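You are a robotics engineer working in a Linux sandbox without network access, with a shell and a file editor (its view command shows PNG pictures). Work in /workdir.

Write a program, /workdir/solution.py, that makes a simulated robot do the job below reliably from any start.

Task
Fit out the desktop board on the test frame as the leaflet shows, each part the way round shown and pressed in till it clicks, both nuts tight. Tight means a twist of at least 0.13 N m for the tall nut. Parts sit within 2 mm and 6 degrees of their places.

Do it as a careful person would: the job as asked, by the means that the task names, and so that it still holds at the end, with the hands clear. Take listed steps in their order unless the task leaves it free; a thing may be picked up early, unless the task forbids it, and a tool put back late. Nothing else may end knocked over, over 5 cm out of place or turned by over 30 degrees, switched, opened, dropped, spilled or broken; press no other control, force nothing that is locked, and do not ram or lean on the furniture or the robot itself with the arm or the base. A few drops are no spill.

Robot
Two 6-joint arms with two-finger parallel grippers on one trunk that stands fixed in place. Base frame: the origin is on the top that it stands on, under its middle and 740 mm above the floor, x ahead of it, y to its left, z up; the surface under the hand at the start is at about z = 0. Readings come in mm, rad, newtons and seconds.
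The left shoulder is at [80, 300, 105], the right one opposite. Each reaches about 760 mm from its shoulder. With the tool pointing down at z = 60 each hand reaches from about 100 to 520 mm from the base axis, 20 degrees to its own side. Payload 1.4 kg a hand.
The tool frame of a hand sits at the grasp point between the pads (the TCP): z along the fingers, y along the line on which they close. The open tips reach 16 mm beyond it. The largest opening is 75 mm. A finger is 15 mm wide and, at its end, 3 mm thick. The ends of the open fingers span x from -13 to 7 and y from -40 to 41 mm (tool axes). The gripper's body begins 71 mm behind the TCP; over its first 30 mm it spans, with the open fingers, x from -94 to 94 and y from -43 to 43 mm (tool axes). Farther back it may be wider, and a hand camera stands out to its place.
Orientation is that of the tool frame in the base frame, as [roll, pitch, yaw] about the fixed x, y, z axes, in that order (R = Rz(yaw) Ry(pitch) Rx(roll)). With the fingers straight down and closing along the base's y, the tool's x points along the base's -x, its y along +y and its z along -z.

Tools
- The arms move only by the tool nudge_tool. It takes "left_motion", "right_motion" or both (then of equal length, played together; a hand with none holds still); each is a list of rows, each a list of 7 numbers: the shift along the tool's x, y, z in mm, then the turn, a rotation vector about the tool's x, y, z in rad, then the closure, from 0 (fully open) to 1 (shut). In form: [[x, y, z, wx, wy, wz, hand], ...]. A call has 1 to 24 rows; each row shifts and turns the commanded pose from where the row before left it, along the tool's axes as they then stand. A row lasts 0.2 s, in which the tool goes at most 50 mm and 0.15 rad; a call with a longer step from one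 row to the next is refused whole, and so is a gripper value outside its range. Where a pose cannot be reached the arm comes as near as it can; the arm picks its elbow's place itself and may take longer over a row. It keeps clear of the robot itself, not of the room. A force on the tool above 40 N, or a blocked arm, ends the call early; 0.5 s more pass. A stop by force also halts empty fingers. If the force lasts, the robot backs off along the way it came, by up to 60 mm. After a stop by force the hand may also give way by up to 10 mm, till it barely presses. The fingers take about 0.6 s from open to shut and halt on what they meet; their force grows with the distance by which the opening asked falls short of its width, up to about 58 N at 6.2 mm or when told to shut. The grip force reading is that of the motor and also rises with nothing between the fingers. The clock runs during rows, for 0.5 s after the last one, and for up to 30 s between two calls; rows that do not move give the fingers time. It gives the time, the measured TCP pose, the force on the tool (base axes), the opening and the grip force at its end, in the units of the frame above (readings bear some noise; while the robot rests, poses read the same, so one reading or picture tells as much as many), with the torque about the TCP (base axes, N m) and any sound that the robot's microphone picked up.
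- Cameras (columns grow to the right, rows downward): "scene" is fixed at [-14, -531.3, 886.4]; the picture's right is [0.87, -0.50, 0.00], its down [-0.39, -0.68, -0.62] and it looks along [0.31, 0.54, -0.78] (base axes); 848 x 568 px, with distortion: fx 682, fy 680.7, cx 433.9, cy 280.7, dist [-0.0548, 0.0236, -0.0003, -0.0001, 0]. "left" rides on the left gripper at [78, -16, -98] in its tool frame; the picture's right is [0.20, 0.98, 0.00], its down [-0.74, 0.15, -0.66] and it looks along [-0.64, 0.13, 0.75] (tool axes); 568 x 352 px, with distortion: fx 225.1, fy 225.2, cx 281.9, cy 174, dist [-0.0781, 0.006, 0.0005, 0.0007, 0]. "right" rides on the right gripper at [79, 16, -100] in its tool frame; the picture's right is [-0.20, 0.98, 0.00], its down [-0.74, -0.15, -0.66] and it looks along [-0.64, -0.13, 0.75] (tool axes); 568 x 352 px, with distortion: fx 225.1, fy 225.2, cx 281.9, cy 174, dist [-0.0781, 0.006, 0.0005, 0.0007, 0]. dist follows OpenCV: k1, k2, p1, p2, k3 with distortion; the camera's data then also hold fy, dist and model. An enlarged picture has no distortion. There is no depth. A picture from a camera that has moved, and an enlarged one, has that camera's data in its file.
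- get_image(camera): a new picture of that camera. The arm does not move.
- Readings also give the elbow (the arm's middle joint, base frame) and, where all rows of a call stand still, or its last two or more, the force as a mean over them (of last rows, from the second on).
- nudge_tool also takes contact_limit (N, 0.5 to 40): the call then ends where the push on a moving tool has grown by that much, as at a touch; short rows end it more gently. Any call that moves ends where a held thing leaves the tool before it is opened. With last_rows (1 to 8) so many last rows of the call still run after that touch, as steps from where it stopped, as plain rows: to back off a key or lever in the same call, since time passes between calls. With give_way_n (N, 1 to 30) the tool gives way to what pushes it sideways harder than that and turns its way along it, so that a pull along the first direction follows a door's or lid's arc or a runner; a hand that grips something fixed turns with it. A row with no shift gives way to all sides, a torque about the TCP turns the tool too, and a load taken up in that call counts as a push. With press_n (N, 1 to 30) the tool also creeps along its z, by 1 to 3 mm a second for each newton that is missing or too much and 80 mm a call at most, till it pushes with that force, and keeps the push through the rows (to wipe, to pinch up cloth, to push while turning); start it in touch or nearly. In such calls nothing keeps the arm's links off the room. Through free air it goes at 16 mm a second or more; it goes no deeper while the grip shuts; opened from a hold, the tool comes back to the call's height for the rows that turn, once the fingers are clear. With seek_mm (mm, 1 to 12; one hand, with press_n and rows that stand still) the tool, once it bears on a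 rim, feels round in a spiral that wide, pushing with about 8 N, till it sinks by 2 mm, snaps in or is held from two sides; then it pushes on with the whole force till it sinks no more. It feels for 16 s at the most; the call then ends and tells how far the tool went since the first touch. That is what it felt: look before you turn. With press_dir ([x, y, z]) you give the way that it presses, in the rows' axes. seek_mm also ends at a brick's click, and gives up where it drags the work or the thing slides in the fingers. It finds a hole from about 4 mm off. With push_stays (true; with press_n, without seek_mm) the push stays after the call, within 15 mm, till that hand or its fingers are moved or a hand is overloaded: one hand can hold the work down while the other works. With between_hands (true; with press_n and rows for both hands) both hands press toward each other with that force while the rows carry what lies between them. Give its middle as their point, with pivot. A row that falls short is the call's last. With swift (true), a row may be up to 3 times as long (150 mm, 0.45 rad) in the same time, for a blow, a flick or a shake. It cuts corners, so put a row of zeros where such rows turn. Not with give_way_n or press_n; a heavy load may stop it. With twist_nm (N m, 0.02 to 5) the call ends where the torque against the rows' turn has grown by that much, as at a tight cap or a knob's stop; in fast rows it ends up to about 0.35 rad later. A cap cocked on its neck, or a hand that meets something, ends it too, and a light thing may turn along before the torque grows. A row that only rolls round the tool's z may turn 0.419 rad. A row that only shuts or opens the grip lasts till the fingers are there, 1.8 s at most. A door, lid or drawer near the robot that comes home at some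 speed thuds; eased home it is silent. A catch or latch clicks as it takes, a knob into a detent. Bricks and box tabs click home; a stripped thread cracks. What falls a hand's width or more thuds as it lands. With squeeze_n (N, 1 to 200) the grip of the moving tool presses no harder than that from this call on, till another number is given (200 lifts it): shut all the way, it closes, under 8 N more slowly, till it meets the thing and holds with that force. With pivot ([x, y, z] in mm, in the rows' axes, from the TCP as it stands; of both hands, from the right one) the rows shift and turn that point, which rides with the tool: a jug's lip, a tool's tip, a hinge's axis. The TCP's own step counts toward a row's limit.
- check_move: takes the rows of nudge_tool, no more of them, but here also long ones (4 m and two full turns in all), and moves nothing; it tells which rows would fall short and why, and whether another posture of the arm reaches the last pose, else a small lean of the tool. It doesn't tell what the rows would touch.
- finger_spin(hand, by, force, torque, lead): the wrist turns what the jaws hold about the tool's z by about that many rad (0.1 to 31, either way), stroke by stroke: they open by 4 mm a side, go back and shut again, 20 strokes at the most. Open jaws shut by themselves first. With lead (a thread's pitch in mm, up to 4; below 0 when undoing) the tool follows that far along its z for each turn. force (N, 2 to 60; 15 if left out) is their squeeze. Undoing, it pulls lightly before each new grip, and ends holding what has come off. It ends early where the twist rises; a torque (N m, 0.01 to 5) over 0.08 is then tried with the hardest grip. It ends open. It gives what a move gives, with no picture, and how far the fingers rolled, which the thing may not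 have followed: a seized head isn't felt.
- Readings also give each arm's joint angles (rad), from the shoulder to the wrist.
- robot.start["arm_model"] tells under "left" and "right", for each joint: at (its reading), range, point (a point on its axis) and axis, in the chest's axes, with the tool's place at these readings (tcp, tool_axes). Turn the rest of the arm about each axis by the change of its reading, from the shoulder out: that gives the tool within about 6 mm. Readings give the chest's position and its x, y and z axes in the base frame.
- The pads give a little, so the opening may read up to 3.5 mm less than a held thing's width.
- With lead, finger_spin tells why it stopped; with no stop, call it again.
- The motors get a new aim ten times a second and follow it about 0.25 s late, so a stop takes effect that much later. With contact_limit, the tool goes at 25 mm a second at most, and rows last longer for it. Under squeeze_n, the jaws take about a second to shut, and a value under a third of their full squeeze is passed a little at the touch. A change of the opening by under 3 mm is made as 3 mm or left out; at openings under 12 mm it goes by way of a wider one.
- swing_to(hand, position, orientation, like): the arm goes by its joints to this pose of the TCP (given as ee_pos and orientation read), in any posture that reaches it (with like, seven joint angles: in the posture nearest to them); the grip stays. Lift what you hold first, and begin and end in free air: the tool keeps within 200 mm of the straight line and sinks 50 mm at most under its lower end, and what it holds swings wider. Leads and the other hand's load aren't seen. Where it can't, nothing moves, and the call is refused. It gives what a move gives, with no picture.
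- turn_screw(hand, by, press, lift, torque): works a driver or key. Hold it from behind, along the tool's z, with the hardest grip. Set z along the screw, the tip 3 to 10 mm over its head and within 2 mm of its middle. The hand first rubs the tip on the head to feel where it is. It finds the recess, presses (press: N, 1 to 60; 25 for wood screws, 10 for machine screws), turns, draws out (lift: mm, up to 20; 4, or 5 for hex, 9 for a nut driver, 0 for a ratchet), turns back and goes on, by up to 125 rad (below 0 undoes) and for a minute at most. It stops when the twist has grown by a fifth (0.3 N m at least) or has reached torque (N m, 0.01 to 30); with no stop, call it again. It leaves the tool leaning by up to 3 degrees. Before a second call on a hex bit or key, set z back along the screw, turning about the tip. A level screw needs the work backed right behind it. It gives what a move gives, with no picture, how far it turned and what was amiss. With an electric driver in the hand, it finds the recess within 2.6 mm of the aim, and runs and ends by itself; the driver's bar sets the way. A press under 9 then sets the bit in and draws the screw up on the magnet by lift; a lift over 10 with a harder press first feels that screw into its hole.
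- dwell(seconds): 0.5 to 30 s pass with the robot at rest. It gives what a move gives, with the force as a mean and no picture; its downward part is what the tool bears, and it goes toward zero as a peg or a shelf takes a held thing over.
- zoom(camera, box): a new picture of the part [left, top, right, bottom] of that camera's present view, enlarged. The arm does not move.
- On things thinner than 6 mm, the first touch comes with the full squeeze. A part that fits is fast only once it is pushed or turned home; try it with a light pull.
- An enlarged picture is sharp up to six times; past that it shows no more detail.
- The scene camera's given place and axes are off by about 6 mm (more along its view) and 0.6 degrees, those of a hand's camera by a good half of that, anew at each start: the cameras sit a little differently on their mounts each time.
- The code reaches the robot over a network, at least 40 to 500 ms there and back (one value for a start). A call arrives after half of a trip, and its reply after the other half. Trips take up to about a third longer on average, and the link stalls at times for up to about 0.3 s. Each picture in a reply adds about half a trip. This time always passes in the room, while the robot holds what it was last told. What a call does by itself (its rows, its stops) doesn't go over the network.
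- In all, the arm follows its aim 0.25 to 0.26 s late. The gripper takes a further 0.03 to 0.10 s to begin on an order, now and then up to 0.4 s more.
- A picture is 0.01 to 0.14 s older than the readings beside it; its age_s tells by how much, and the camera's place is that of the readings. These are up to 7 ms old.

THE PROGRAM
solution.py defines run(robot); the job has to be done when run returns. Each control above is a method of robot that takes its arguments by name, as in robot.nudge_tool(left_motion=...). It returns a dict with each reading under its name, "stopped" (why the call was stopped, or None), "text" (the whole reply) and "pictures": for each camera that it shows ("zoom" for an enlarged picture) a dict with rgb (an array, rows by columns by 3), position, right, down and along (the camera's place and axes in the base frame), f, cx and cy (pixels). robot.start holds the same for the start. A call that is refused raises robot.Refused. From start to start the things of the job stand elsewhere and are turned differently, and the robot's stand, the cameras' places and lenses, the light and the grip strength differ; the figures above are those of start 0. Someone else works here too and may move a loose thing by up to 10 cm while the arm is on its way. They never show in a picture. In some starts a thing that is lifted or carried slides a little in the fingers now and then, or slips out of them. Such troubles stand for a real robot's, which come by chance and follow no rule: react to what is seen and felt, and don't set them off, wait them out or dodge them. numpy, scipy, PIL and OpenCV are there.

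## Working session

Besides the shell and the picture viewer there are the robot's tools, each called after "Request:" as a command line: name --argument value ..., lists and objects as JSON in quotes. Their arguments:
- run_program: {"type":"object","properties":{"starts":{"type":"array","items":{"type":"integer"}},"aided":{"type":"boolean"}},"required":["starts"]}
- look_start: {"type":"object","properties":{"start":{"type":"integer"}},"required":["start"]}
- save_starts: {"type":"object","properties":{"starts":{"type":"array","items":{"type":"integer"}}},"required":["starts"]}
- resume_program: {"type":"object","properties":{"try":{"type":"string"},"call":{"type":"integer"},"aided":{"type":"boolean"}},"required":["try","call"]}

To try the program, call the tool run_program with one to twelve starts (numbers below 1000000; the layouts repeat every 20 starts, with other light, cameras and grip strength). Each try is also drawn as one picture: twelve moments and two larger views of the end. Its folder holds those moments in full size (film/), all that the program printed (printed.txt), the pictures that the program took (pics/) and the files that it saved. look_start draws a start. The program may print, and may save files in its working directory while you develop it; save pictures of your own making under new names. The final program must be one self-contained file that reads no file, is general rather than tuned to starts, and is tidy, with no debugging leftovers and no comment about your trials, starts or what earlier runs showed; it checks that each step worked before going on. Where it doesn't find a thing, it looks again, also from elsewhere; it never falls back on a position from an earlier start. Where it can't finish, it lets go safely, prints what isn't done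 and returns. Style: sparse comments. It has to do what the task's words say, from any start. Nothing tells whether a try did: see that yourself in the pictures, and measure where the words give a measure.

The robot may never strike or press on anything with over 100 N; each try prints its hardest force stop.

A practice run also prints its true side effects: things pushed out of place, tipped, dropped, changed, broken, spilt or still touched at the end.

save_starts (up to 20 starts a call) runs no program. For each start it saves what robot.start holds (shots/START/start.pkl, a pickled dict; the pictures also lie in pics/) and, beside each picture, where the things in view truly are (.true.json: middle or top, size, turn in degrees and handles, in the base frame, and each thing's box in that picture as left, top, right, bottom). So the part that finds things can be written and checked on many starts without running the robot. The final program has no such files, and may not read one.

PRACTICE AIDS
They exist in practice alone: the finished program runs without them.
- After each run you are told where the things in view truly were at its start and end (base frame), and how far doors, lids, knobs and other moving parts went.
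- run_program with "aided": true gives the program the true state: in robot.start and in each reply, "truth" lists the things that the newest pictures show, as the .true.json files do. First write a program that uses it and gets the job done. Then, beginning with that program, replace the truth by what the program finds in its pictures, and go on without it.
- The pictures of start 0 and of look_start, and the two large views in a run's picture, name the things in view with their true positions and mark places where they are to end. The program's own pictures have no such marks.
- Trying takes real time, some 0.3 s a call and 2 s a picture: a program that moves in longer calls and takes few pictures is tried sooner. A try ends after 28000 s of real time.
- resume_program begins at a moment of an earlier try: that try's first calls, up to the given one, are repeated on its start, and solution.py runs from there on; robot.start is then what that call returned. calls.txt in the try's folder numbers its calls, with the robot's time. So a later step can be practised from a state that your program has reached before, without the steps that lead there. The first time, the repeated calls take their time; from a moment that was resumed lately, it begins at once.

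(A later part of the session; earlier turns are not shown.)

```bash
cd /workdir; cat src/l_job.py; cat dev/full.py dev/hooks.py
```

```text
# ---------------------------------------------------------------- the job

ATTEMPTS = 8
BENCH_AREA, WIDE_AREA = np.array([(-240, -460), (160, 460)]), np.array([(-290, -540), (210, 540)])
WIDE_LOOKS = ((-190, 0, 280, (0.2, 0.2, 1), 0), (90, 120, 280, (-0.3, 0, 1), 0), (70, 330, 280, (-0.3, 0, 1), 0),
              (-60, 480, 280, (0, 0, 1), 0), (-210, 170, 260, (0.3, 0, 1), 0))


class Job(Fitter):
    """Finds the parts and fits them in the leaflet's order."""

    def __init__(self, robot):
        super().__init__(robot)
        self.things = [kind() for kind in KINDS]
        for k, part in enumerate(self.things):
            part.seat = shift(part.seats[KINDS[:k].count(type(part))])

    def spot(self, parts, views, area, on_board):
        """Notes the likeliest places of parts that the views show, the big ones first."""
        relief = Relief(views, *area)
        allowed = np.float32(on_board | (ground(relief.P[..., 0], relief.P[..., 1]) < 0))
        for part in parts:
            part.T = None
        for part in sorted(parts, key=lambda part: -np.prod(part.shape.high - part.shape.low)):
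            part.guesses = []
            for fit in search(part, relief, self.around(part), allowed):
                if fit.quality > 0.25 and all(np.any(gap(fit.T, T) > np.array([8, 0.5])) for T in part.guesses):
                    part.guesses.append(fit.T)
            part.T, *part.guesses = part.guesses[:4] or [None]
            part.lost = False

    def look_near(self, part, p):
        """Searches around the place where a part was last."""
        arm = self.nearer_arm(p)
        self.park(arm.other)
        looks = [(p[0] + 45 * u, -arm.side * p[1] + 45 * v, 260, (0.25 * u, 0.25 * v, 1), 0.6 * u * v) for u, v in CORNERS]
        area = np.clip(p[:2] + [[-170], [170]], *WIDE_AREA)
        self.spot([part], self.survey(arm, looks), area, True)

    def look_everywhere(self):
        views = []
        for arm in self.arms:
            self.park(arm.other)
            views += self.survey(arm, BOARD_LOOKS + AREA_LOOKS + WIDE_LOOKS)
        self.spot([part for part in self.things if not (part.done or part.holder)], views, WIDE_AREA, True)

    def confirm(self, part):
        """Looks closely at the part's likeliest places, till it is seen at one."""
        best = 0.0, None, None
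        for T in [part.T] * (part.T is not None and not part.lost) + part.guesses:
            if clearance(app(T, part.shape.centre)[None], self.loose(part), 1) > -1:
                part.T, part.lost = T, False
                with suppress(Trouble):
                    fit = self.inspect(part)
                    best = max(best, (fit.quality, fit.T, fit.spread), key=lambda found: found[0])
                    if fit.quality > 0.52:
                        break
        part.guesses, part.lost = [], best[0] < 0.42
        if not part.lost:
            part.T, part.spread = settled(part, rigid(best[1])), best[2]
        return not part.lost

    def locate(self, part):
        last = part.T
        if not self.confirm(part) and last is not None:
            self.look_near(part, last[:3, 3])
        elif not part.lost:
            return
        if not self.confirm(part):
            self.look_everywhere()
            if not self.confirm(part):
                raise Trouble(f"the {part.name} is not to be found")

    def neighbours(self, part):
        """The loose parts that lie on a part, and those that lie near it."""
        P, others = app(part.T, part.shape.cloud(part.shape.radius / 6)), []
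        for other in self.things:
            if other.T is not None and not (other is part or other.done or other.lost):
                others.append((clearance(P, [(other.shape, other.T)], 40), other))
        near = [other for room, other in sorted(others, key=lambda other: other[0]) if room < 40]
        above = pose(DOWN, P.mean(0) + 2000 * EZ)
        return [o for o in near if self.hidden(above, P, [(o.shape, o.T)], -1e4 * np.eye(3)) > 0.06], near

    def move_aside(self, part):
        """Lays a part somewhere handier, if any grip on it is to be had."""
        options = [(cost, arm, grip) for arm in self.arms
                   for cost, grip in self.options(arm, part, part.T, part.grips, False, 8)]
        for _, arm, grip in sorted(options, key=lambda option: option[0]):
            if next(self.lodgings(arm, part, grip), None) is not None:
                self.pick(part, arm, grip)
                self.lay_down(part)
                return True
        return False

    def fetch(self, part):
        """Picks a part up; what is in the way of that is moved first."""
        for _ in range(4):
            over, near = self.neighbours(part)
            chain = None if over else self.plan(part)
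            if chain:
                return self.pick(part, *chain[0])
            if over or not self.move_aside(part):
                if not any(self.confirm(other) and self.move_aside(other) for other in over + near):
                    break
            self.locate(part)
        raise Trouble(f"no hand can pick the {part.name} up")

    def bring(self, part):
        """Passes a held part on till it is held for fitting, and sets it into its socket."""
        for _ in range(6):
            chain = self.plan(part)
            if not chain or len(chain) == 1:
                break
            self.hand_over(part, chain[1][1])
        if not chain or len(chain) > 1:
            self.lay_down(part)
            raise Trouble(f"the {part.name} has to be gripped anew")
        self.hover(part)
        self.insert(part)
        if not (part.drop or isinstance(part, Nut)):
            self.push(part, part.holder, 14 if isinstance(part, Memory) else 30)
        self.let_go(part)

    def is_home(self, part):
        aside, above, lean = self.watch(part, 2.5)
        if not part.entered():
            raise Trouble(f"the {part.name} is not in its socket")
        return above < 0.9 and lean < 0.05 and (part.clicked or not part.snaps)

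    def finish(self, part):
        if isinstance(part, Nut):
            return self.tighten(part)
        if part.drop:
            self.is_home(part)
            self.poke(part, 30)
        holds = part.holds or [[grip for grip in part.grips if grip.fits]]
        for most, grips in itertools.product((30, 40, 40), holds):
            if self.is_home(part):
                return
            if part.snaps:
                self.push(part, self.regrip(part, grips), most)
                self.let_go(part)
            else:
                self.poke(part, 22)
        if not self.is_home(part):
            raise Trouble(f"the {part.name} does not go home")

    def withdraw(self):
        """Frees the arms after a mishap: an empty hand opens a little and backs out, a full one lifts."""
        for arm in sorted(self.arms, key=lambda arm: bool(arm.load)):
            with suppress(Trouble):
                if arm.load:
                    arm.load.T = arm.load.now
                    if arm.load.clicked and arm.load.entered():
                        self.let_go(arm.load)
                    elif self.posture(arm).cloud[:, 2].min() < 25:
                        self.line(arm, shift(0, 0, LIFT) @ arm.tool, 6)
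                    continue
                if arm.closure == 1:
                    self.jaws(arm, min(arm.opening + 10, OPEN))
                posture = self.posture(arm)
                if min(posture.room(self.scene(), 15), posture.apart(self.posture(arm.other), 15)) < 15:
                    self.line(arm, arm.tool @ shift(0, 0, -STANDOFF), 6)

    def attempt(self, part):
        for arm in self.arms:
            if arm.load:
                self.check_hold(arm.load)
            if arm.load not in (None, part):
                self.lay_down(arm.load)
        if not part.holder:
            self.locate(part)
            if part.entered():
                self.eyes = [self.nearer_arm(part.T[:3, 3])]
                self.second_eye(self.eyes[0], part)
            else:
                part.clicked = False
                self.fetch(part)
        if part.holder:
            self.bring(part)
        self.finish(part)

    def fit(self, part):
        if isinstance(part, Fan):
            cooler = next(thing for thing in self.things if isinstance(thing, Cooler))
            part.seat = shift(*cooler.T[:2, 3], part.seat[2, 3])
        for _ in range(ATTEMPTS):
            try:
                self.attempt(part)
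                part.done = True
                return
            except (Trouble, np.linalg.LinAlgError) as trouble:
                print(f"{part.name}: {trouble}")
                self.withdraw()
        raise Trouble(f"the {part.name} could not be fitted")

    def work(self):
        self.spot(self.things, self.calibrate(), BENCH_AREA, False)
        for part in self.things:
            self.fit(part)

    def clear_hands(self):
        self.withdraw()
        for arm in self.arms:
            with suppress(Trouble):
                if arm.load:
                    self.lay_down(arm.load)
        for arm in self.arms * 2:
            with suppress(Trouble):
                self.park(arm)


def run(robot):
    job = Job(robot)
    try:
        job.work()
    except Trouble as trouble:
        print(f"Stopped: {trouble}.")
    job.clear_hands()
    undone = [part.name for part in job.things if not part.done]
    print("Not done: " + ", ".join(undone) + "." if undone else "The board is fitted out.")
import sys,os; sys.path.insert(0,'/workdir/dev')
from hooks import *
import hooks
def note(*a):
    log('##',*a); print(f'[{hooks.ROBOT.n}]',*a,file=open('brief.txt','a'))
def patch():
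    sol.print=lambda *a:note(*a)
    fit=Job.fit
    def fit2(self,part):
        checkpoint(self); t=hooks.ROBOT.t; note('>',part.name)
        fit(self,part); o=part.offset(); note(f'ok {part.name} {o[0]:.1f} {o[1]:.1f} {np.degrees(o[2]):.1f} {hooks.ROBOT.t-t:.0f}s')
    Job.fit=fit2
    for owner,name in ((Job,'look_near'),(Job,'look_everywhere'),(Job,'move_aside'),(Handler,'hand_over'),(Handler,'lay_down'),(Fitter,'regrip'),(Fitter,'poke'),(Job,'withdraw'),(Handler,'grasp'),(Fitter,'hover'),(Handler,'let_go'),(Fitter,'tighten')):
        def mk(f,name):
            def g(self,*a,**k):
                log('--',name,getattr(a[0],'name','') if a else ''); return f(self,*a,**k)
            return g
        setattr(owner,name,mk(getattr(owner,name),name))
    wrap(Job,'spot',lambda r,dt,self,parts,*a:log('spot',*[f'{p.name[:4]}{f1(p.T[:3,3],0) if p.T is not None else None}+{len(p.guesses)}' for p in parts],f'{dt:.0f}s'))
def end(job):
    print(f'calls {hooks.ROBOT.n} t {hooks.ROBOT.t:.0f} cpu {time.process_time():.0f}', 'undone',[p.name for p in job.things if not p.done])
def run(robot):
    robot=Log(robot); install(robot); patch(); jobs=[]
    wrap(Job,'__init__',lambda r,dt,self,*a:jobs.append(self))
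    try: sol.run(robot)
    except Exception:
        note(traceback.format_exc()); print('CRASH')
    end(jobs[0])
def resume(path,only=None):
    def run(robot):
        job=restore(robot,path); patch()
        try:
            try:
                for p in [p for p in job.things if not p.done][:only]: job.fit(p)
            except Trouble as t: note('Stopped',t)
            job.clear_hands()
        except Exception:
            note(traceback.format_exc()); print('CRASH')
        end(job)
    return run
from dbg import *
import os,traceback,builtins
LOG=None; ROBOT=None; NPIC=[0]
def log(*a):
    print(f'[{ROBOT.n} {ROBOT.t:.0f}s]',*a,file=LOG,flush=True)
def f1(v,n=1): return '('+' '.join(f'{x:.{n}f}' for x in v)+')'
def crop(v,shape,T,scene,text=None,size=(426,264),which=(0,1)):
    w=copy.copy(v); s=size[0]/v.size[0]
    w.rgb=cv2.resize(v.rgb,size,interpolation=cv2.INTER_AREA); w.f=v.f*s; w.c=(v.c+.5)*s-.5; w.size=np.array(size,float)
    return draw(w,[(shape,T),(FIXTURES,HERE)]+scene+v.hidden_by(),1,which,text)
def keep(fit,part):
    V=[dict(n=v.n,C=v.C,rough=v.rough,gain=v.arm.gain,stand=v.arm.name if v.stand is v.arm else v.n,side=v.arm.side,own=(v.op,v.own[0][1]),other=(v.op2,v.others[0][1])) for v in fit.views]
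    names={id(t.shape):type(t).__name__ for t in RIG.things}
    pickle.dump(dict(n=ROBOT.n,part=type(part).__name__,T=fit.T,views=V,scene=[(names[id(s)],T) for s,T in fit.scene if id(s) in names],held=part.holder and part.holder.name,e=fit.edges,a=fit.anchored),FITS); FITS.flush()
def save_fit(fit,tag):
    os.makedirs('fits',exist_ok=True)
    mont([crop(v,fit.shape,fit.T,fit.scene,f'{tag} e{fit.edges:.2f} a{fit.anchored:.2f}' if k==0 else None) for k,v in enumerate(fit.views)],f'fits/{ROBOT.n:04d}_{tag}.jpg',len(fit.views),1,['']*9)
def install(robot,pics=True):
    global LOG,ROBOT,FITS
    FITS=open('fits.pkl','wb')
    def snap(v,dt,self,arm,*a,**k):
        global RIG
        RIG=self; v.n=ROBOT.n; v.op=arm.opening; v.op2=arm.other.opening
    wrap(Rig,'snap',snap)
    ROBOT=robot; LOG=open('log.txt','w')
    def sight(fit,dt,self,part,arms,*a,**k):
        s=f'  sight e{fit.edges:.2f} a{fit.anchored:.2f} c{fit.colours:.2f}'
        if part.seat is not None and gap(fit.T,part.seat)[0]<40: s+=' seat'+f1(tw(inv(part.seat)@fit.T))
        if part.holder: s+=' tip'+f1(app(part.grip.G,[-1,0,TIP]))+' z'+f1(part.grip.G[:3,2],2)
        for arm in arms: s+=f' {arm.name[0]}fix'+f1(arm.tool[:3,3]-(inv(arm.fix)@arm.tool)[:3,3])
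        log(s,f'{dt:.1f}s')
        keep(fit,part)
        if pics: save_fit(fit,part.name[:4])
    wrap(Handler,'sight',sight)
    def insp(fit,dt,self,part):
        log(f'inspect {part.name} e{fit.edges:.2f} c{fit.colours:.2f} at',f1(fit.T[:3,3]),'z',f1(fit.T[:3,2],2),f'{dt:.1f}s')
        keep(fit,part)
        if pics: save_fit(fit,'i'+part.name[:4])
    wrap(Handler,'inspect',insp)
    def gs(g): return 'tip'+f1(app(g.G,[-1,0,TIP]),0)+' z'+f1(g.G[:3,2],1)+f' w{g.width}'
    wrap(Planner,'plan',lambda pl,dt,self,part:log('plan',part.name,f'{self.cost:.1f}',pl and [a.name[0]+' '+gs(g) for a,g in pl],f'{dt:.1f}s'))
    def call(rep,dt,self,control,**k):
        if control in('zoom','get_image'): return
        h='left' if 'left_motion' in k or k.get('hand')=='left' else 'right'; arm=getattr(self,h)
        opts={a:b for a,b in k.items() if 'motion' not in a and a not in('press_dir','pivot')}; rows=k.get(h+'_motion')
        extra={a:b for a,b in rep.items() if not a.startswith(('left','right','chest')) and a not in('t','text','pictures','stopped','truth') and not a.startswith('stop')}
        grip=rows and not np.any(np.array(rows)[:,:6])
        if opts or rep['stopped'] or extra or grip: log(f'  {h[0]} {control[:6]} {len(rows or [])} {opts} tip',f1(app(arm.tool,[0,0,TIP])),'F',f1(arm.force,0),f'open {arm.opening:.1f}',(rep['stopped'] or '')[:75],extra or '')
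    wrap(Rig,'call',call)
def checkpoint(r):
    os.makedirs('cp',exist_ok=True); robot=r.robot; r.robot=None
    pickle.dump(r,open(f'cp/{ROBOT.n:04d}.pkl','wb')); r.robot=robot; log('CP')
def restore(robot,path):
    r=pickle.load(open(path,'rb')); r.robot=Log(robot); install(r.robot)
    for a in r.arms: a.take(robot.start)
    for p in r.things: p.shape=Shape(type(p).solids,p.shiny)
    return r
```

```bash
cd /workdir; for s in 0 1 4 10; do echo "== $s"; cat runs/022_start$s/brief.txt | cut -c1-150; done; cat dev/lg.py; cat dev/proxy.py
```

```text
== 0
[60] > processor
[177] ok processor 0.3 0.1 0.3 190s
[177] > cooler
[245] ok cooler 0.7 0.2 0.1 92s
[245] > nut
[409] ok nut 0.4 0.1 0.3 351s
[409] > nut
[476] nut: the nut does not line up with its socket
[599] ok nut 0.6 0.8 0.0 380s
[599] > fan
[645] ok fan 0.7 -0.1 0.2 62s
[645] > memory stick
[712] memory stick: the memory stick is not seen at its socket
[793] memory stick: the right arm was stopped in row 3 (right hand): the force on the tool passed its limit at 40 N (the readings are from after the s
[922] memory stick: the right arm was stopped in row 3 (right hand): the force on the tool passed its limit at 42 N (the readings are from after the s
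[977] memory stick: no free way for the left arm
[979] memory stick: no free way for the left arm
[1104] memory stick: the left arm was stopped in row 6 (left hand): the arm was blocked; the commanded pose is now the measured one
[1150] memory stick: the memory stick does not line up with its socket
[1185] memory stick: the memory stick is not seen at its socket
[1186] Stopped: the memory stick could not be fitted.
[1188] Not done: memory stick, memory stick, power module, boot stick, beeper, graphics card, test card.
== 1
[60] > processor
[123] ok processor 0.2 0.1 0.3 98s
[123] > cooler
[191] ok cooler 0.9 0.2 0.2 76s
[191] > nut
[374] ok nut 0.5 0.4 0.4 326s
[374] > nut
[568] nut: the nut does not come tight
[596] ok nut 0.5 0.8 0.2 424s
[596] > fan
[663] ok fan 0.1 0.0 0.5 90s
[663] > memory stick
[737] memory stick: the memory stick is not seen at its socket
[864] memory stick: the right arm was stopped in row 3 (right hand): the force on the tool passed its limit at 41 N (the readings are from after the s
[1019] memory stick: the memory stick is not seen at its socket
[1179] ok memory stick 0.5 0.7 1.1 650s
[1179] > memory stick
[1258] memory stick: the memory stick is not seen at its socket
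[1318] memory stick: the memory stick does not line up with its socket
[1432] ok memory stick 1.0 -0.8 1.0 314s
[1432] > power module
[1515] ok power module 0.3 0.5 0.9 118s
[1515] > boot stick
[1574] ok boot stick 0.2 0.2 0.5 73s
[1574] > beeper
[1597] beeper: the left arm cannot go straight there
[1632] beeper: the beeper is not seen at its socket
[1731] beeper: the beeper is not where it was
[1790] beeper: the beeper does not line up with its socket
[1837] beeper: the beeper does not line up with its socket
[1922] beeper: the right arm was stopped in row 3 (right hand): the force on the tool passed its limit at 41 N (the readings are from after the stop);
[2051] beeper: the beeper does not go home
[2187] beeper: the beeper does not go home
[2188] Stopped: the beeper could not be fitted.
[2190] Not done: beeper, graphics card, test card.
== 4
[59] > processor
[117] ok processor 0.1 0.0 0.2 89s
[117] > cooler
[185] ok cooler 0.6 0.2 0.1 72s
[185] > nut
[353] ok nut 0.5 0.4 0.3 286s
[353] > nut
[510] ok nut 0.5 0.8 0.3 279s
[510] > fan
[557] ok fan 0.6 0.0 0.3 54s
[557] > memory stick
[655] ok memory stick 1.3 -7.1 2.7 117s
[655] > memory stick
[743] ok memory stick 0.2 0.3 0.5 109s
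[743] > power module
[801] power module: the power module does not line up with its socket
[862] ok power module 0.4 0.3 0.4 134s
[862] > boot stick
[925] ok boot stick 0.1 0.2 0.2 63s
[925] > beeper
[1061] beeper: the beeper does not enter its socket
[1158] beeper: the beeper does not enter its socket
[1260] beeper: the beeper does not enter its socket
[1357] beeper: the beeper does not enter its socket
[1513] beeper: the right arm was stopped in row 3 (right hand): the force on the tool passed its limit at 40 N (the readings are from after the stop);
[1633] beeper: the beeper does not go home
[1720] beeper: the right arm was stopped in row 3 (right hand): the force on the tool passed its limit at 40 N (the readings are from after the stop);
[1813] beeper: the beeper does not go home
[1814] Stopped: the beeper could not be fitted.
[1817] Not done: beeper, graphics card, test card.
== 10
[59] > processor
[153] ok processor 0.4 0.1 0.3 159s
[153] > cooler
[196] ok cooler 1.0 0.1 0.1 57s
[196] > nut
[356] ok nut 0.4 0.2 0.3 311s
[356] > nut
[432] nut: the nut has slipped out of the fingers
[525] nut: no hand can pick the nut up
[529] nut: no hand can pick the nut up
[533] nut: no hand can pick the nut up
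[537] nut: no hand can pick the nut up
[541] nut: no hand can pick the nut up
[545] nut: no hand can pick the nut up
[549] nut: no hand can pick the nut up
[549] Stopped: the nut could not be fitted.
[550] Not done: nut, fan, memory stick, memory stick, power module, boot stick, beeper, graphics card, test card.
import sys,glob,re
# lg.py RUN from to [maxcols]: compact log
d=glob.glob(f'/workdir/runs/{sys.argv[1]}')[0]; a=int(sys.argv[2]) if len(sys.argv)>2 else 0; b=int(sys.argv[3]) if len(sys.argv)>3 else 1e9
full=len(sys.argv)>4; n=0; last=None
for l in open(d+'/log.txt'):
    m=re.match(r'\[(\d+) (\d+)s\]\s*(.*)',l)
    if m: n=int(m[1]); t=m[3]
    else: t=l.rstrip()
    t=re.sub(r",? ?'hardest press[^}]*",'',t).replace(' {} ',' ').replace('  {}','')
    if re.match(r'[lr] nudge_ \d+ tip.*open [\d.]+ *$',t) and 'nudge_ 1 ' not in t: continue
    if not a<=n<=b or t=='CP' and not full: continue
    if not full:
        if re.match(r'[lr] nudge_ 1 .*open [\d.]+\s*$',t): t=t[0]+' jaws '+t.split('open ')[1].strip()
        t=re.sub(r' [\d.]+s$','',t); t=re.sub(r' tip\([^)]*\) z\([^)]*\)','',t) if 'seat' in t else t; t=re.sub(r' [lr]fix\([^)]*\)','',t)
        t=t.replace('sight ','').replace("{'press_n': ",'P').replace('nudge_ ','')
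    short=len(t)<28 or t.startswith('e0') and 'seat' not in t
    if short and not full: print((' | ' if last else f'\n{n} ')+t[:14 if t.startswith('e0') else 99].replace(' a0.00',''),end='')
    else: print(f'\n{n} '+t[:260],end='')
    last=short
print()
import pickle,cv2,numpy as np,time,glob,copy
class Log:
    """wraps robot, logs every call"""
    def __init__(s,r):
        s.r=r; s.start=r.start; s.Refused=r.Refused; s.f=open('calls.pkl','wb'); s.n=0; s.t=0; s.put(('start',{},r.start))
    def put(s,rec):
        rep=dict(rec[2])
        if rep.get('pictures'): rep['pictures']={k:{**p,'rgb':cv2.imencode('.png',p['rgb'])[1]} for k,p in rep['pictures'].items()}
        pickle.dump((rec[0],rec[1],rep),s.f); s.f.flush()
    def __getattr__(s,name):
        def f(**k):
            try: rep=getattr(s.r,name)(**k)
            except s.Refused as e: s.put((name,k,{'refused':str(e)})); raise
            s.n+=1; s.t=rep.get('t',s.t); s.put((name,k,rep)); return rep
        return f
def records(path):
    if not path.endswith('.pkl'): path=glob.glob(f'/workdir/runs/{int(path):03d}_*/calls.pkl')[0]
    f=open(path,'rb'); out=[]
    while True:
        try: out.append(pickle.load(f))
        except EOFError: return out
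def dec(rep):
    rep=dict(rep)
    if rep.get('pictures'): rep['pictures']={k:{**p,'rgb':cv2.imdecode(p['rgb'],1)} for k,p in rep['pictures'].items()}
    return rep
class End(BaseException): pass
class Replay:
    class Refused(Exception): pass
    def __init__(s,run,upto=None):
        s.R=records(str(run))[:upto]; s.start=dec(s.R[0][2]); s.n=0; s.t=0
    def __getattr__(s,name):
        def f(**k):
            s.n+=1
            if s.n>=len(s.R): raise End('log ends')
            n,a,rep=s.R[s.n]
            if n!=name: raise End(f'diverged at {s.n}: {name} vs {n}')
            if 'refused' in rep: raise s.Refused(rep['refused'])
            s.t=rep.get('t',s.t); return dec(rep)
        return f
class Hybrid:
    """replays a log up to a call, then goes live"""
    def __init__(s,robot,path,upto):
        s.old=Replay(path); s.live=Log(robot); s.upto=upto; s.start=s.old.start; s.Refused=robot.Refused; s.old.Refused=robot.Refused
    n=property(lambda s:s.old.n+s.live.n); t=property(lambda s:s.live.t or s.old.t)
    def __getattr__(s,name): return getattr(s.old if s.old.n<s.upto else s.live,name)
```

```bash
cd /workdir; python3 dev/lg.py 022_start1 663 870 | cut -c1-210; echo ======; python3 dev/lg.py 022_start4 557 745 | cut -c1-210
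```

```text
663 e0.70 a0.86 c0.72 seat(0.0 -0.1 -0.2 0.5 -0.0 0.0)
663 ## ok fan 0.1 0.0 0.5 | ## > memory stick
668 inspect memory stick e0.67 c0.71 at (17.1 250.3 -20.6) z (-0.08 0.00 1.00)
668 plan memory stick 1.1 ['l tip(0 -2 16) z(0.0 -0.3 -1.0) w6.6']
668 -- grasp memory stick | l jaws 22.3 | e0.56 a0.87 c0 | e0.54 a0.88 c0 | l jaws 6.7 | l jaws 6.7 | e0.68 c0
678 plan memory stick -0.3 ['l tip(0 -3 16) z(0.0 -0.3 -1.0) w6.6']
678 -- hover memory stick | e0.75 c0
686 e0.82 a0.86 c0.66 seat(-0.2 1.0 20.2 0.7 -0.4 0.2)
691 e0.80 a0.85 c0.66 seat(1.9 -0.1 16.7 0.5 -1.0 0.4)
696 e0.81 a0.85 c0.66 seat(0.5 -0.1 18.3 -0.0 0.1 -0.1)
697 l 13 P6} tip (-45.1 -26.0 23.6) F (4 -7 5) open 6.5  
701 e0.84 a0.84 c0.65 seat(0.7 0.0 7.9 -0.1 0.3 0.1)
702 l 8 P14} tip (-45.3 -26.8 16.5) F (2 -3 11) open 6.7  
703 l 6 P1} tip (-45.1 -26.8 16.9) F (-2 3 6) open 6.7  
703 -- let_go memory stick | l jaws 22.6
709 e0.78 a0.83 c0.63 seat(0.7 -0.2 5.1 -0.0 0.6 0.1)
709 -- regrip memory stick | -- grasp memory stick | r jaws 23.0
713 e0.73 a0.80 c0.73 seat(0.7 -0.1 5.2 -0.0 0.1 0.1)
715 e0.75 a0.81 c0.66 seat(0.7 -0.1 5.2 -0.0 0.1 0.2)
717 r jaws 6.5 | r jaws 6.5
723 e0.77 a0.79 c0.58 seat(0.6 -0.3 4.8 0.0 0.2 0.1)
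724 r 8 P14} tip (-44.7 -78.4 21.9) F (0 3 15) open 6.5  
725 r 8 P22} tip (-44.9 -78.5 21.2) F (-1 2 21) open 6.5  
726 r 8 P30} tip (-47.2 -81.0 3.5) F (-1 2 21) open 6.5  
727 r 6 P1} tip (-45.3 -79.6 6.8) F (-3 -2 5) open 6.5  
727 -- let_go memory stick | r jaws 22.6
733 e0.27 a0.74 c0.45 seat(2.1 -0.4 -19.0 2.9 0.8 0.2)
737 e0.28 a0.73 c0.46 seat(2.0 -0.2 -18.9 2.7 0.9 0.2)
737 ## memory stick: the memory stick is not seen at its socket
737 -- withdraw 
743 inspect memory stick e0.70 c0.75 at (-45.9 -26.6 7.1) z (-0.02 -0.02 1.00)
743 plan memory stick 0.0 ['r tip(0 0 16) z(0.0 0.0 -1.0) w6.6']
743 -- grasp memory stick | r jaws 22.6
746 e0.74 a0.84 c0.70 seat(0.5 -1.9 6.0 1.2 -1.2 -0.2)
748 e0.71 a0.82 c0.65 seat(0.6 -1.7 5.9 1.0 -1.1 -0.2)
750 r jaws 6.0 | r jaws 6.0
753 e0.72 a0.00 c0.59 seat(-0.7 1.2 33.3 0.6 0.6 0.2)
753 plan memory stick -1.0 ['r tip(1 -1 16) z(0.0 0.0 -1.0) w6.6']
753 -- hover memory stick
755 e0.81 a0.00 c0.62 seat(0.2 1.2 39.0 1.0 -1.1 -0.2)
761 e0.71 a0.85 c0.62 seat(-0.0 -0.2 24.2 -0.5 -0.5 -0.6)
766 e0.70 a0.83 c0.62 seat(0.1 -0.7 19.2 -0.5 -0.0 -0.3)
771 e0.69 a0.83 c0.63 seat(0.4 -0.6 18.4 -0.1 0.1 0.1)
776 e0.69 a0.83 c0.63 seat(0.1 -0.6 18.4 0.2 -0.3 0.2)
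777 r 13 P6} tip (-45.5 -26.5 25.0) F (1 1 5) open 6.0  
781 e0.60 a0.79 c0.60 seat(-0.4 1.4 6.1 1.8 1.6 0.3)
782 r 8 P14} tip (-45.4 -27.3 22.8) F (1 3 13) open 6.0  
783 r 6 P1} tip (-45.3 -27.1 23.4) F (-4 -2 3) open 6.0  
783 -- let_go memory stick | r jaws 22.1
789 e0.63 a0.78 c0.63 seat(0.0 0.6 4.6 0.8 0.7 0.4)
789 -- regrip memory stick | -- grasp memory stick | r jaws 22.1
793 e0.78 a0.82 c0.72 seat(0.2 0.6 4.6 0.7 0.3 0.4)
795 e0.75 a0.81 c0.67 seat(0.4 0.7 4.6 0.7 -0.1 0.4)
797 r jaws 6.2 | r jaws 6.2
803 e0.67 a0.84 c0.55 seat(0.7 -0.2 4.9 0.2 0.2 0.3)
804 r 8 P14} tip (-45.1 -77.2 20.0) F (-1 -0 15) open 6.2  
805 r 8 P22} tip (-46.0 -77.8 18.8) F (-1 1 22) open 6.2  
806 r 8 P30} tip (-47.1 -79.1 14.8) F (-1 3 28) open 6.2  
807 r 6 P1} tip (-44.9 -77.6 20.3) F (-4 -0 8) open 6.2  
807 -- let_go memory stick | r jaws 22.1
813 e0.71 a0.84 c0.63 seat(0.6 0.0 4.9 0.2 -0.1 0.2)
813 -- regrip memory stick | -- grasp memory stick | r jaws 22.1
817 e0.75 a0.86 c0.79 seat(0.6 0.1 4.9 0.2 0.3 0.3)
819 e0.70 a0.87 c0.78 seat(0.6 0.1 4.9 0.2 0.5 0.2)
821 r jaws 6.5 | r jaws 6.5
827 e0.75 a0.83 c0.58 seat(0.6 0.1 5.1 0.3 1.7 0.1)
829 r 8 P14} tip (-45.3 27.8 21.8) F (2 4 14) open 6.5  
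830 r 8 P22} tip (-45.1 26.3 6.4) F (-1 1 15) open 6.7  
831 r 8 P30} tip (-47.1 24.3 1.0) F (-1 4 28) open 6.5  
832 r 6 P1} tip (-45.0 26.3 7.4) F (-2 -0 9) open 6.5  
832 -- let_go memory stick | r jaws 22.6
838 e0.61 a0.73 c0.53 seat(0.4 0.0 -1.7 -0.2 -0.6 0.0)
838 -- regrip memory stick | -- grasp memory stick | r jaws 22.6
842 e0.71 a0.80 c0.67 seat(0.6 0.4 -0.8 -1.5 -0.7 0.1)
844 e0.70 a0.78 c0.63 seat(0.8 0.3 -0.5 -1.8 -0.8 0.1)
846 r jaws 6.2 | r jaws 6.2
852 e0.83 a0.77 c0.58 seat(0.6 -0.0 4.6 -0.0 0.1 0.2)
853 r 8 P14} tip (-44.9 -77.5 18.3) F (0 3 15) open 6.2  
854 r 8 P22} tip (-45.3 -77.8 17.5) F (-2 3 22) open 6.2  
855 r 8 P30} tip (-46.9 -79.8 9.3) F (-2 4 26) open 6.2  
864 r 3 tip (-44.9 -80.2 6.0) F (-2 1 17) open 6.2 stopped in row 3 (right hand): the force on the tool passed its limit at 41 
864 ## memory stick: the right arm was stopped in row 3 (right hand): the force on the tool passed its limit at 41 N (the readings are from after the stop); the commanded pose is now the measured one
864 -- withdraw 
866 e0.61 a0.00 c0.48 seat(3.0 -1.1 3.2 -13.5 0.3 -2.2)
866 plan memory stick 3.6 ['r tip(-1 -58 10) z(0.0 0.2 -1.0) w6.6', 'l tip(0 29 30) z(0.0 -0.7 0.7) w6.6', 'r tip(0 0 16) z(0.0 0.0 -1.0) w6.6']
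866 -- hand_over memory stick | l jaws 18.7
======

557 e0.80 a0.90 c0.76 seat(0.4 -0.4 -0.1 0.2 -0.1 0.1)
557 ## ok fan 0.6 0.0 0.3 | ## > memory stick
562 inspect memory stick e0.83 c0.69 at (-37.8 250.4 -21.8) z (0.08 -0.00 1.00)
562 plan memory stick 0.5 ['l tip(0 -2 16) z(0.0 -0.3 -1.0) w6.6']
562 -- grasp memory stick | l jaws 22.8 | e0.77 a0.92 c0 | e0.83 a0.92 c0 | l jaws 6.0 | l jaws 6.0 | e0.74 c0
572 plan memory stick -0.7 ['l tip(1 -3 16) z(0.0 -0.3 -1.0) w6.6']
572 -- hover memory stick | e0.77 c0
580 e0.78 a0.88 c0.67 seat(2.3 -0.3 22.4 0.5 -1.1 0.1)
585 e0.78 a0.88 c0.68 seat(-0.6 1.7 16.9 0.5 0.4 0.2)
590 e0.78 a0.87 c0.67 seat(-0.8 1.9 18.7 -0.4 0.1 -0.1)
595 e0.75 a0.87 c0.66 seat(-0.0 0.3 20.0 -0.4 -0.0 -0.1)
596 l 13 P6} tip (-45.8 -24.7 22.7) F (1 -2 5) open 6.0  
600 e0.69 a0.84 c0.65 seat(-0.7 -0.3 5.5 -0.3 2.0 -0.2)
601 l 8 P14} tip (-45.9 -24.6 19.6) F (2 -3 13) open 6.0  
602 l 6 P1} tip (-45.7 -24.8 20.4) F (-3 5 3) open 6.0  
602 -- let_go memory stick | l jaws 22.8
608 e0.76 a0.84 c0.68 seat(0.2 0.0 3.6 -0.5 0.2 0.3)
608 -- regrip memory stick | -- grasp memory stick | r jaws 22.8
612 e0.79 a0.82 c0.66 seat(0.2 0.0 3.7 -0.5 0.1 0.3)
614 e0.74 a0.79 c0.67 seat(0.2 0.1 3.7 -0.5 -0.0 0.2)
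616 r jaws 6.0 | r jaws 6.0
622 e0.69 a0.76 c0.62 seat(0.7 -0.8 3.5 -1.3 0.4 -0.2)
623 r 8 P14} tip (-45.6 -79.8 19.0) F (1 1 13) open 6.0  
624 r 8 P22} tip (-45.6 -80.1 16.6) F (-1 0 21) open 6.0  {'heard': 'snap'}
625 r 6 P1} tip (-45.4 -80.1 17.8) F (-3 -3 5) open 6.0  
625 -- let_go memory stick | r jaws 23.0
631 e0.76 a0.81 c0.70 seat(0.1 -0.0 1.6 1.1 -0.2 0.1)
631 -- regrip memory stick | -- grasp memory stick | r jaws 23.0
635 e0.75 a0.86 c0.77 seat(0.1 0.0 1.6 1.1 0.2 0.1)
637 e0.74 a0.84 c0.74 seat(0.1 0.1 1.6 1.0 0.4 0.2)
639 r jaws 6.5 | r jaws 6.5
645 e0.77 a0.80 c0.64 seat(-0.1 -0.0 1.6 1.1 0.9 0.2)
646 r 8 P14} tip (-45.5 27.9 15.7) F (1 3 13) open 6.5  
647 r 8 P22} tip (-45.4 26.5 5.7) F (-0 2 19) open 6.0  
648 r 8 P30} tip (-46.4 24.8 2.6) F (-0 4 28) open 6.0  
649 r 6 P1} tip (-45.4 26.9 7.1) F (-3 -4 8) open 5.8  
649 -- let_go memory stick | r jaws 22.8
655 e0.53 a0.76 c0.58 seat(-0.4 -1.2 -7.5 -0.3 2.7 0.1)
655 ## ok memory stick 1.3 -7.1 2.7
655 ## > memory stick
660 inspect memory stick e0.72 c0.78 at (12.1 250.8 -22.0) z (0.09 0.00 1.00)
660 plan memory stick 0.6 ['l tip(0 -2 16) z(0.0 -0.3 -1.0) w6.6']
660 -- grasp memory stick | l jaws 22.8 | e0.76 a0.85 c0 | e0.83 a0.84 c0 | l jaws 6.0 | l jaws 6.0 | e0.78 c0
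670 plan memory stick -0.8 ['l tip(0 -1 17) z(0.0 -0.2 -1.0) w6.6']
670 -- hover memory stick | e0.80 c0
678 e0.73 a0.85 c0.68 seat(0.1 2.3 22.3 0.8 -0.8 -0.1)
683 e0.71 a0.84 c0.68 seat(0.1 0.3 19.0 -0.0 -0.8 0.0)
684 l 13 P6} tip (-70.9 -24.7 24.3) F (1 -2 5) open 5.8  
688 e0.79 a0.76 c0.67 seat(0.2 -0.1 6.9 -0.4 -1.1 0.1)
689 l 8 P14} tip (-71.5 -24.8 22.2) F (1 -3 13) open 5.8  
690 l 6 P1} tip (-71.3 -24.7 23.0) F (-2 5 4) open 5.8  
690 -- let_go memory stick | l jaws 22.8
696 e0.80 a0.76 c0.67 seat(0.2 -0.1 4.3 -0.6 -0.5 0.2)
696 -- regrip memory stick | -- grasp memory stick | r jaws 22.8
700 e0.78 a0.73 c0.63 seat(0.3 -0.0 4.4 -0.5 -0.6 0.2)
702 e0.73 a0.68 c0.66 seat(0.4 0.0 4.4 -0.4 -0.8 0.1)
704 r jaws 6.0 | r jaws 6.0
710 e0.80 a0.71 c0.65 seat(0.7 -0.9 4.1 -1.3 0.5 -0.4)
711 r 8 P14} tip (-70.4 -78.7 19.3) F (-1 1 13) open 6.0  
712 r 8 P22} tip (-71.1 -79.7 15.3) F (-1 2 20) open 6.0  
713 r 8 P30} tip (-72.5 -81.4 11.8) F (-1 4 28) open 6.0  
714 r 6 P1} tip (-70.6 -78.9 16.6) F (-3 -3 9) open 6.0  
714 -- let_go memory stick | r jaws 23.0
720 e0.77 a0.71 c0.70 seat(0.2 0.0 1.8 1.3 -0.6 -0.0)
720 -- regrip memory stick | -- grasp memory stick | r jaws 23.0
724 e0.75 a0.82 c0.76 seat(0.1 0.0 1.8 1.3 -0.3 0.1)
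726 e0.75 a0.83 c0.76 seat(-0.0 0.0 1.8 1.4 0.1 0.1)
728 r jaws 6.5 | r jaws 6.0
734 e0.70 a0.82 c0.48 seat(-0.1 0.3 2.0 1.4 1.7 0.1)
736 r 8 P14} tip (-70.4 26.9 17.1) F (0 3 13) open 6.0  {'heard': 'snap'}
737 r 6 P1} tip (-70.2 26.9 17.6) F (-2 -3 4) open 6.0  
737 -- let_go memory stick | r jaws 22.8
743 e0.69 a0.85 c0.51 seat(-0.0 0.2 0.2 -0.0 -0.5 0.0)
743 ## ok memory stick 0.2 0.3 0.5
743 ## > power module
```

```bash
cd /workdir; for s in 0 1 4 10; do tail -2 runs/022_start$s/printed.txt | cut -c1-200; done; ls runs/022_start4; du -sh runs; df -h /workdir | tail -1; python3 dev/lg.py 022_start1 1574 1740 | cut -c1-200
```

```text
calls 1188 t 2134 cpu 267 undone ['memory stick', 'memory stick', 'power module', 'boot stick', 'beeper', 'graphics card', 'test card']
calls 2190 t 3214 cpu 542 undone ['beeper', 'graphics card', 'test card']
calls 1817 t 2272 cpu 377 undone ['beeper', 'graphics card', 'test card']
calls 550 t 1053 cpu 171 undone ['nut', 'fan', 'memory stick', 'memory stick', 'power module', 'boot stick', 'beeper', 'graphics card', 'test card']
brief.txt
calls.pkl
calls.txt
cp
film
film.png
fits
fits.pkl
log.txt
pics
printed.txt
solution.py
4.0G	runs
/dev/vda        252G  5.7G   76G   7% /

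1574 e0.80 a0.72 c0.71 seat(0.0 0.1 0.2 0.2 -0.5 0.1)
1574 ## ok boot stick 0.2 0.2 0.5
1574 ## > beeper
1579 inspect beeper e0.88 c0.71 at (-49.6 -191.7 -14.5) z (0.99 -0.10 -0.01)
1579 plan beeper 4.5 ['r tip(1 -2 5) z(0.2 -0.9 0.3) w10.8', 'l tip(-1 2 14) z(-0.1 0.5 -0.9) w12']
1579 -- grasp beeper | r jaws 20.4 | e0.77 c0 | e0.77 c0 | r jaws 3.6 | r jaws 2.9 | e0.64 c0
1589 plan beeper 3.3 ['r tip(1 -3 4) z(0.2 -1.0 0.2) w10.8', 'l tip(0 2 14) z(0.0 0.5 -0.9) w12']
1589 -- hand_over beeper | l jaws 23.8 | e0.64 c0 | e0.72 c0
1597 ## beeper: the left arm cannot go straight there
1597 -- withdraw  | e0.63 c0
1599 plan beeper 3.1 ['r tip(0 3 4) z(-0.2 1.0 0.2) w10.8', 'l tip(1 -2 14) z(0.1 -0.5 -0.9) w12']
1599 -- hand_over beeper | l jaws 23.8 | e0.68 c0 | e0.70 c0 | l jaws 12.0 | l jaws 11.5 | r jaws 17.0 | e0.87 c0
1614 plan beeper 0.2 ['l tip(0 -4 15) z(0.1 -0.5 -0.9) w12']
1614 -- hover beeper
1617 e0.82 a0.00 c0.72 seat(1.8 6.2 26.0 0.5 1.1 0.8)
1623 e0.57 a0.46 c0.62 seat(-4.8 1.5 18.4 5.3 -0.1 -2.7)
1628 e0.43 a0.46 c0.55 seat(-1.5 -2.1 10.4 21.5 4.5 -1.8)
1632 e0.44 a0.44 c0.56 seat(-1.8 -2.4 10.6 21.8 4.5 -1.6)
1632 ## beeper: the beeper is not seen at its socket
1632 -- withdraw  | e0.73 c0
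1634 plan beeper 0.3 ['l tip(1 -5 14) z(0.1 -0.5 -0.9) w12']
1634 -- hover beeper
1637 e0.82 a0.00 c0.73 seat(1.8 -10.4 23.2 0.9 3.9 1.5)
1643 e0.79 a0.72 c0.70 seat(5.1 1.5 11.0 0.7 -1.1 -0.7)
1648 e0.82 a0.70 c0.69 seat(1.8 2.3 10.4 0.2 -0.8 -0.4)
1653 e0.90 a0.71 c0.70 seat(0.9 -0.1 13.6 -1.0 -0.6 -0.2)
1658 e0.78 a0.70 c0.69 seat(0.2 0.3 8.9 0.5 0.5 -0.1)
1659 l 10 P6} tip (67.8 21.7 15.4) F (6 -4 6) open 11.3  {'heard': 'snap'}
1663 e0.76 a0.69 c0.68 seat(-0.0 0.4 1.5 1.1 0.4 0.2)
1664 l 8 P14} tip (68.1 21.8 15.3) F (2 0 14) open 11.3  
1665 l 8 P22} tip (67.9 21.7 13.4) F (-0 4 22) open 11.3  
1666 l 8 P30} tip (66.4 23.1 5.2) F (-2 7 27) open 11.3  
1667 l 6 P1} tip (68.6 20.9 16.1) F (-6 8 10) open 11.3  
1667 -- let_go beeper | l jaws 28.3
1673 e0.79 a0.70 c0.70 seat(-0.1 0.5 1.4 1.9 -0.1 -0.0)
1673 -- regrip beeper | -- grasp beeper | r jaws 28.1
1677 e0.73 a0.83 c0.70 seat(-0.0 0.8 1.4 2.5 0.0 -0.1)
1679 e0.69 a0.83 c0.69 seat(-0.0 0.9 1.5 2.7 0.1 -0.3)
1681 r jaws 11.5 | r jaws 11.5
1687 e0.75 a0.71 c0.52 seat(-0.4 0.5 0.8 3.6 0.3 -3.7)
1689 r 8 P14} tip (66.7 28.2 12.1) F (3 -2 14) open 11.5  
1690 r 8 P22} tip (66.0 28.0 10.4) F (1 -4 21) open 11.5  
1691 r 8 P30} tip (63.9 27.2 4.0) F (1 -5 28) open 11.5  
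1692 r 6 P1} tip (66.7 28.2 13.1) F (-3 -5 9) open 11.5  
1692 -- let_go beeper | r jaws 28.3
1698 e0.63 a0.73 c0.75 seat(-0.4 0.2 0.9 1.3 1.1 -2.9)
1698 -- regrip beeper | -- grasp beeper | r jaws 28.3
1702 e0.65 a0.85 c0.74 seat(-0.2 0.4 1.0 2.0 0.9 -2.5)
1704 e0.64 a0.83 c0.72 seat(-0.3 0.6 1.0 2.4 0.8 -2.6)
1706 r jaws 11.5 | r jaws 11.5
1712 e0.69 a0.72 c0.52 seat(-0.5 0.3 1.1 2.0 1.1 -4.5)
1714 r 8 P14} tip (66.2 27.5 15.1) F (3 -2 14) open 11.5  
1715 r 8 P22} tip (66.0 27.4 13.9) F (2 -4 22) open 11.5  
1716 r 8 P30} tip (63.8 26.3 6.8) F (1 -6 28) open 11.5  
1720 r 6 P1} tip (66.4 27.9 15.9) F (-3 -5 11) open 11.5  
1720 -- let_go beeper | r jaws 28.3
1726 e0.64 a0.76 c0.76 seat(-0.5 0.0 0.9 0.5 1.5 -4.5)
1726 -- regrip beeper | -- grasp beeper | r jaws 28.3
1731 e0.18 a0.31 c0.53 seat(-0.4 -0.1 0.8 0.8 1.6 -4.3)
1731 ## beeper: the beeper is not where it was
1731 -- withdraw 
1736 inspect beeper e0.66 c0.59 at (62.0 24.1 5.8) z (0.04 -0.04 1.00)
1736 plan beeper 0.1 ['r tip(0 0 13) z(0.0 0.0 -1.0) w12']
1736 -- grasp beeper | r jaws 28.3
1739 e0.69 a0.81 c0.69 seat(-0.8 1.6 3.0 2.7 1.4 9.3)
```

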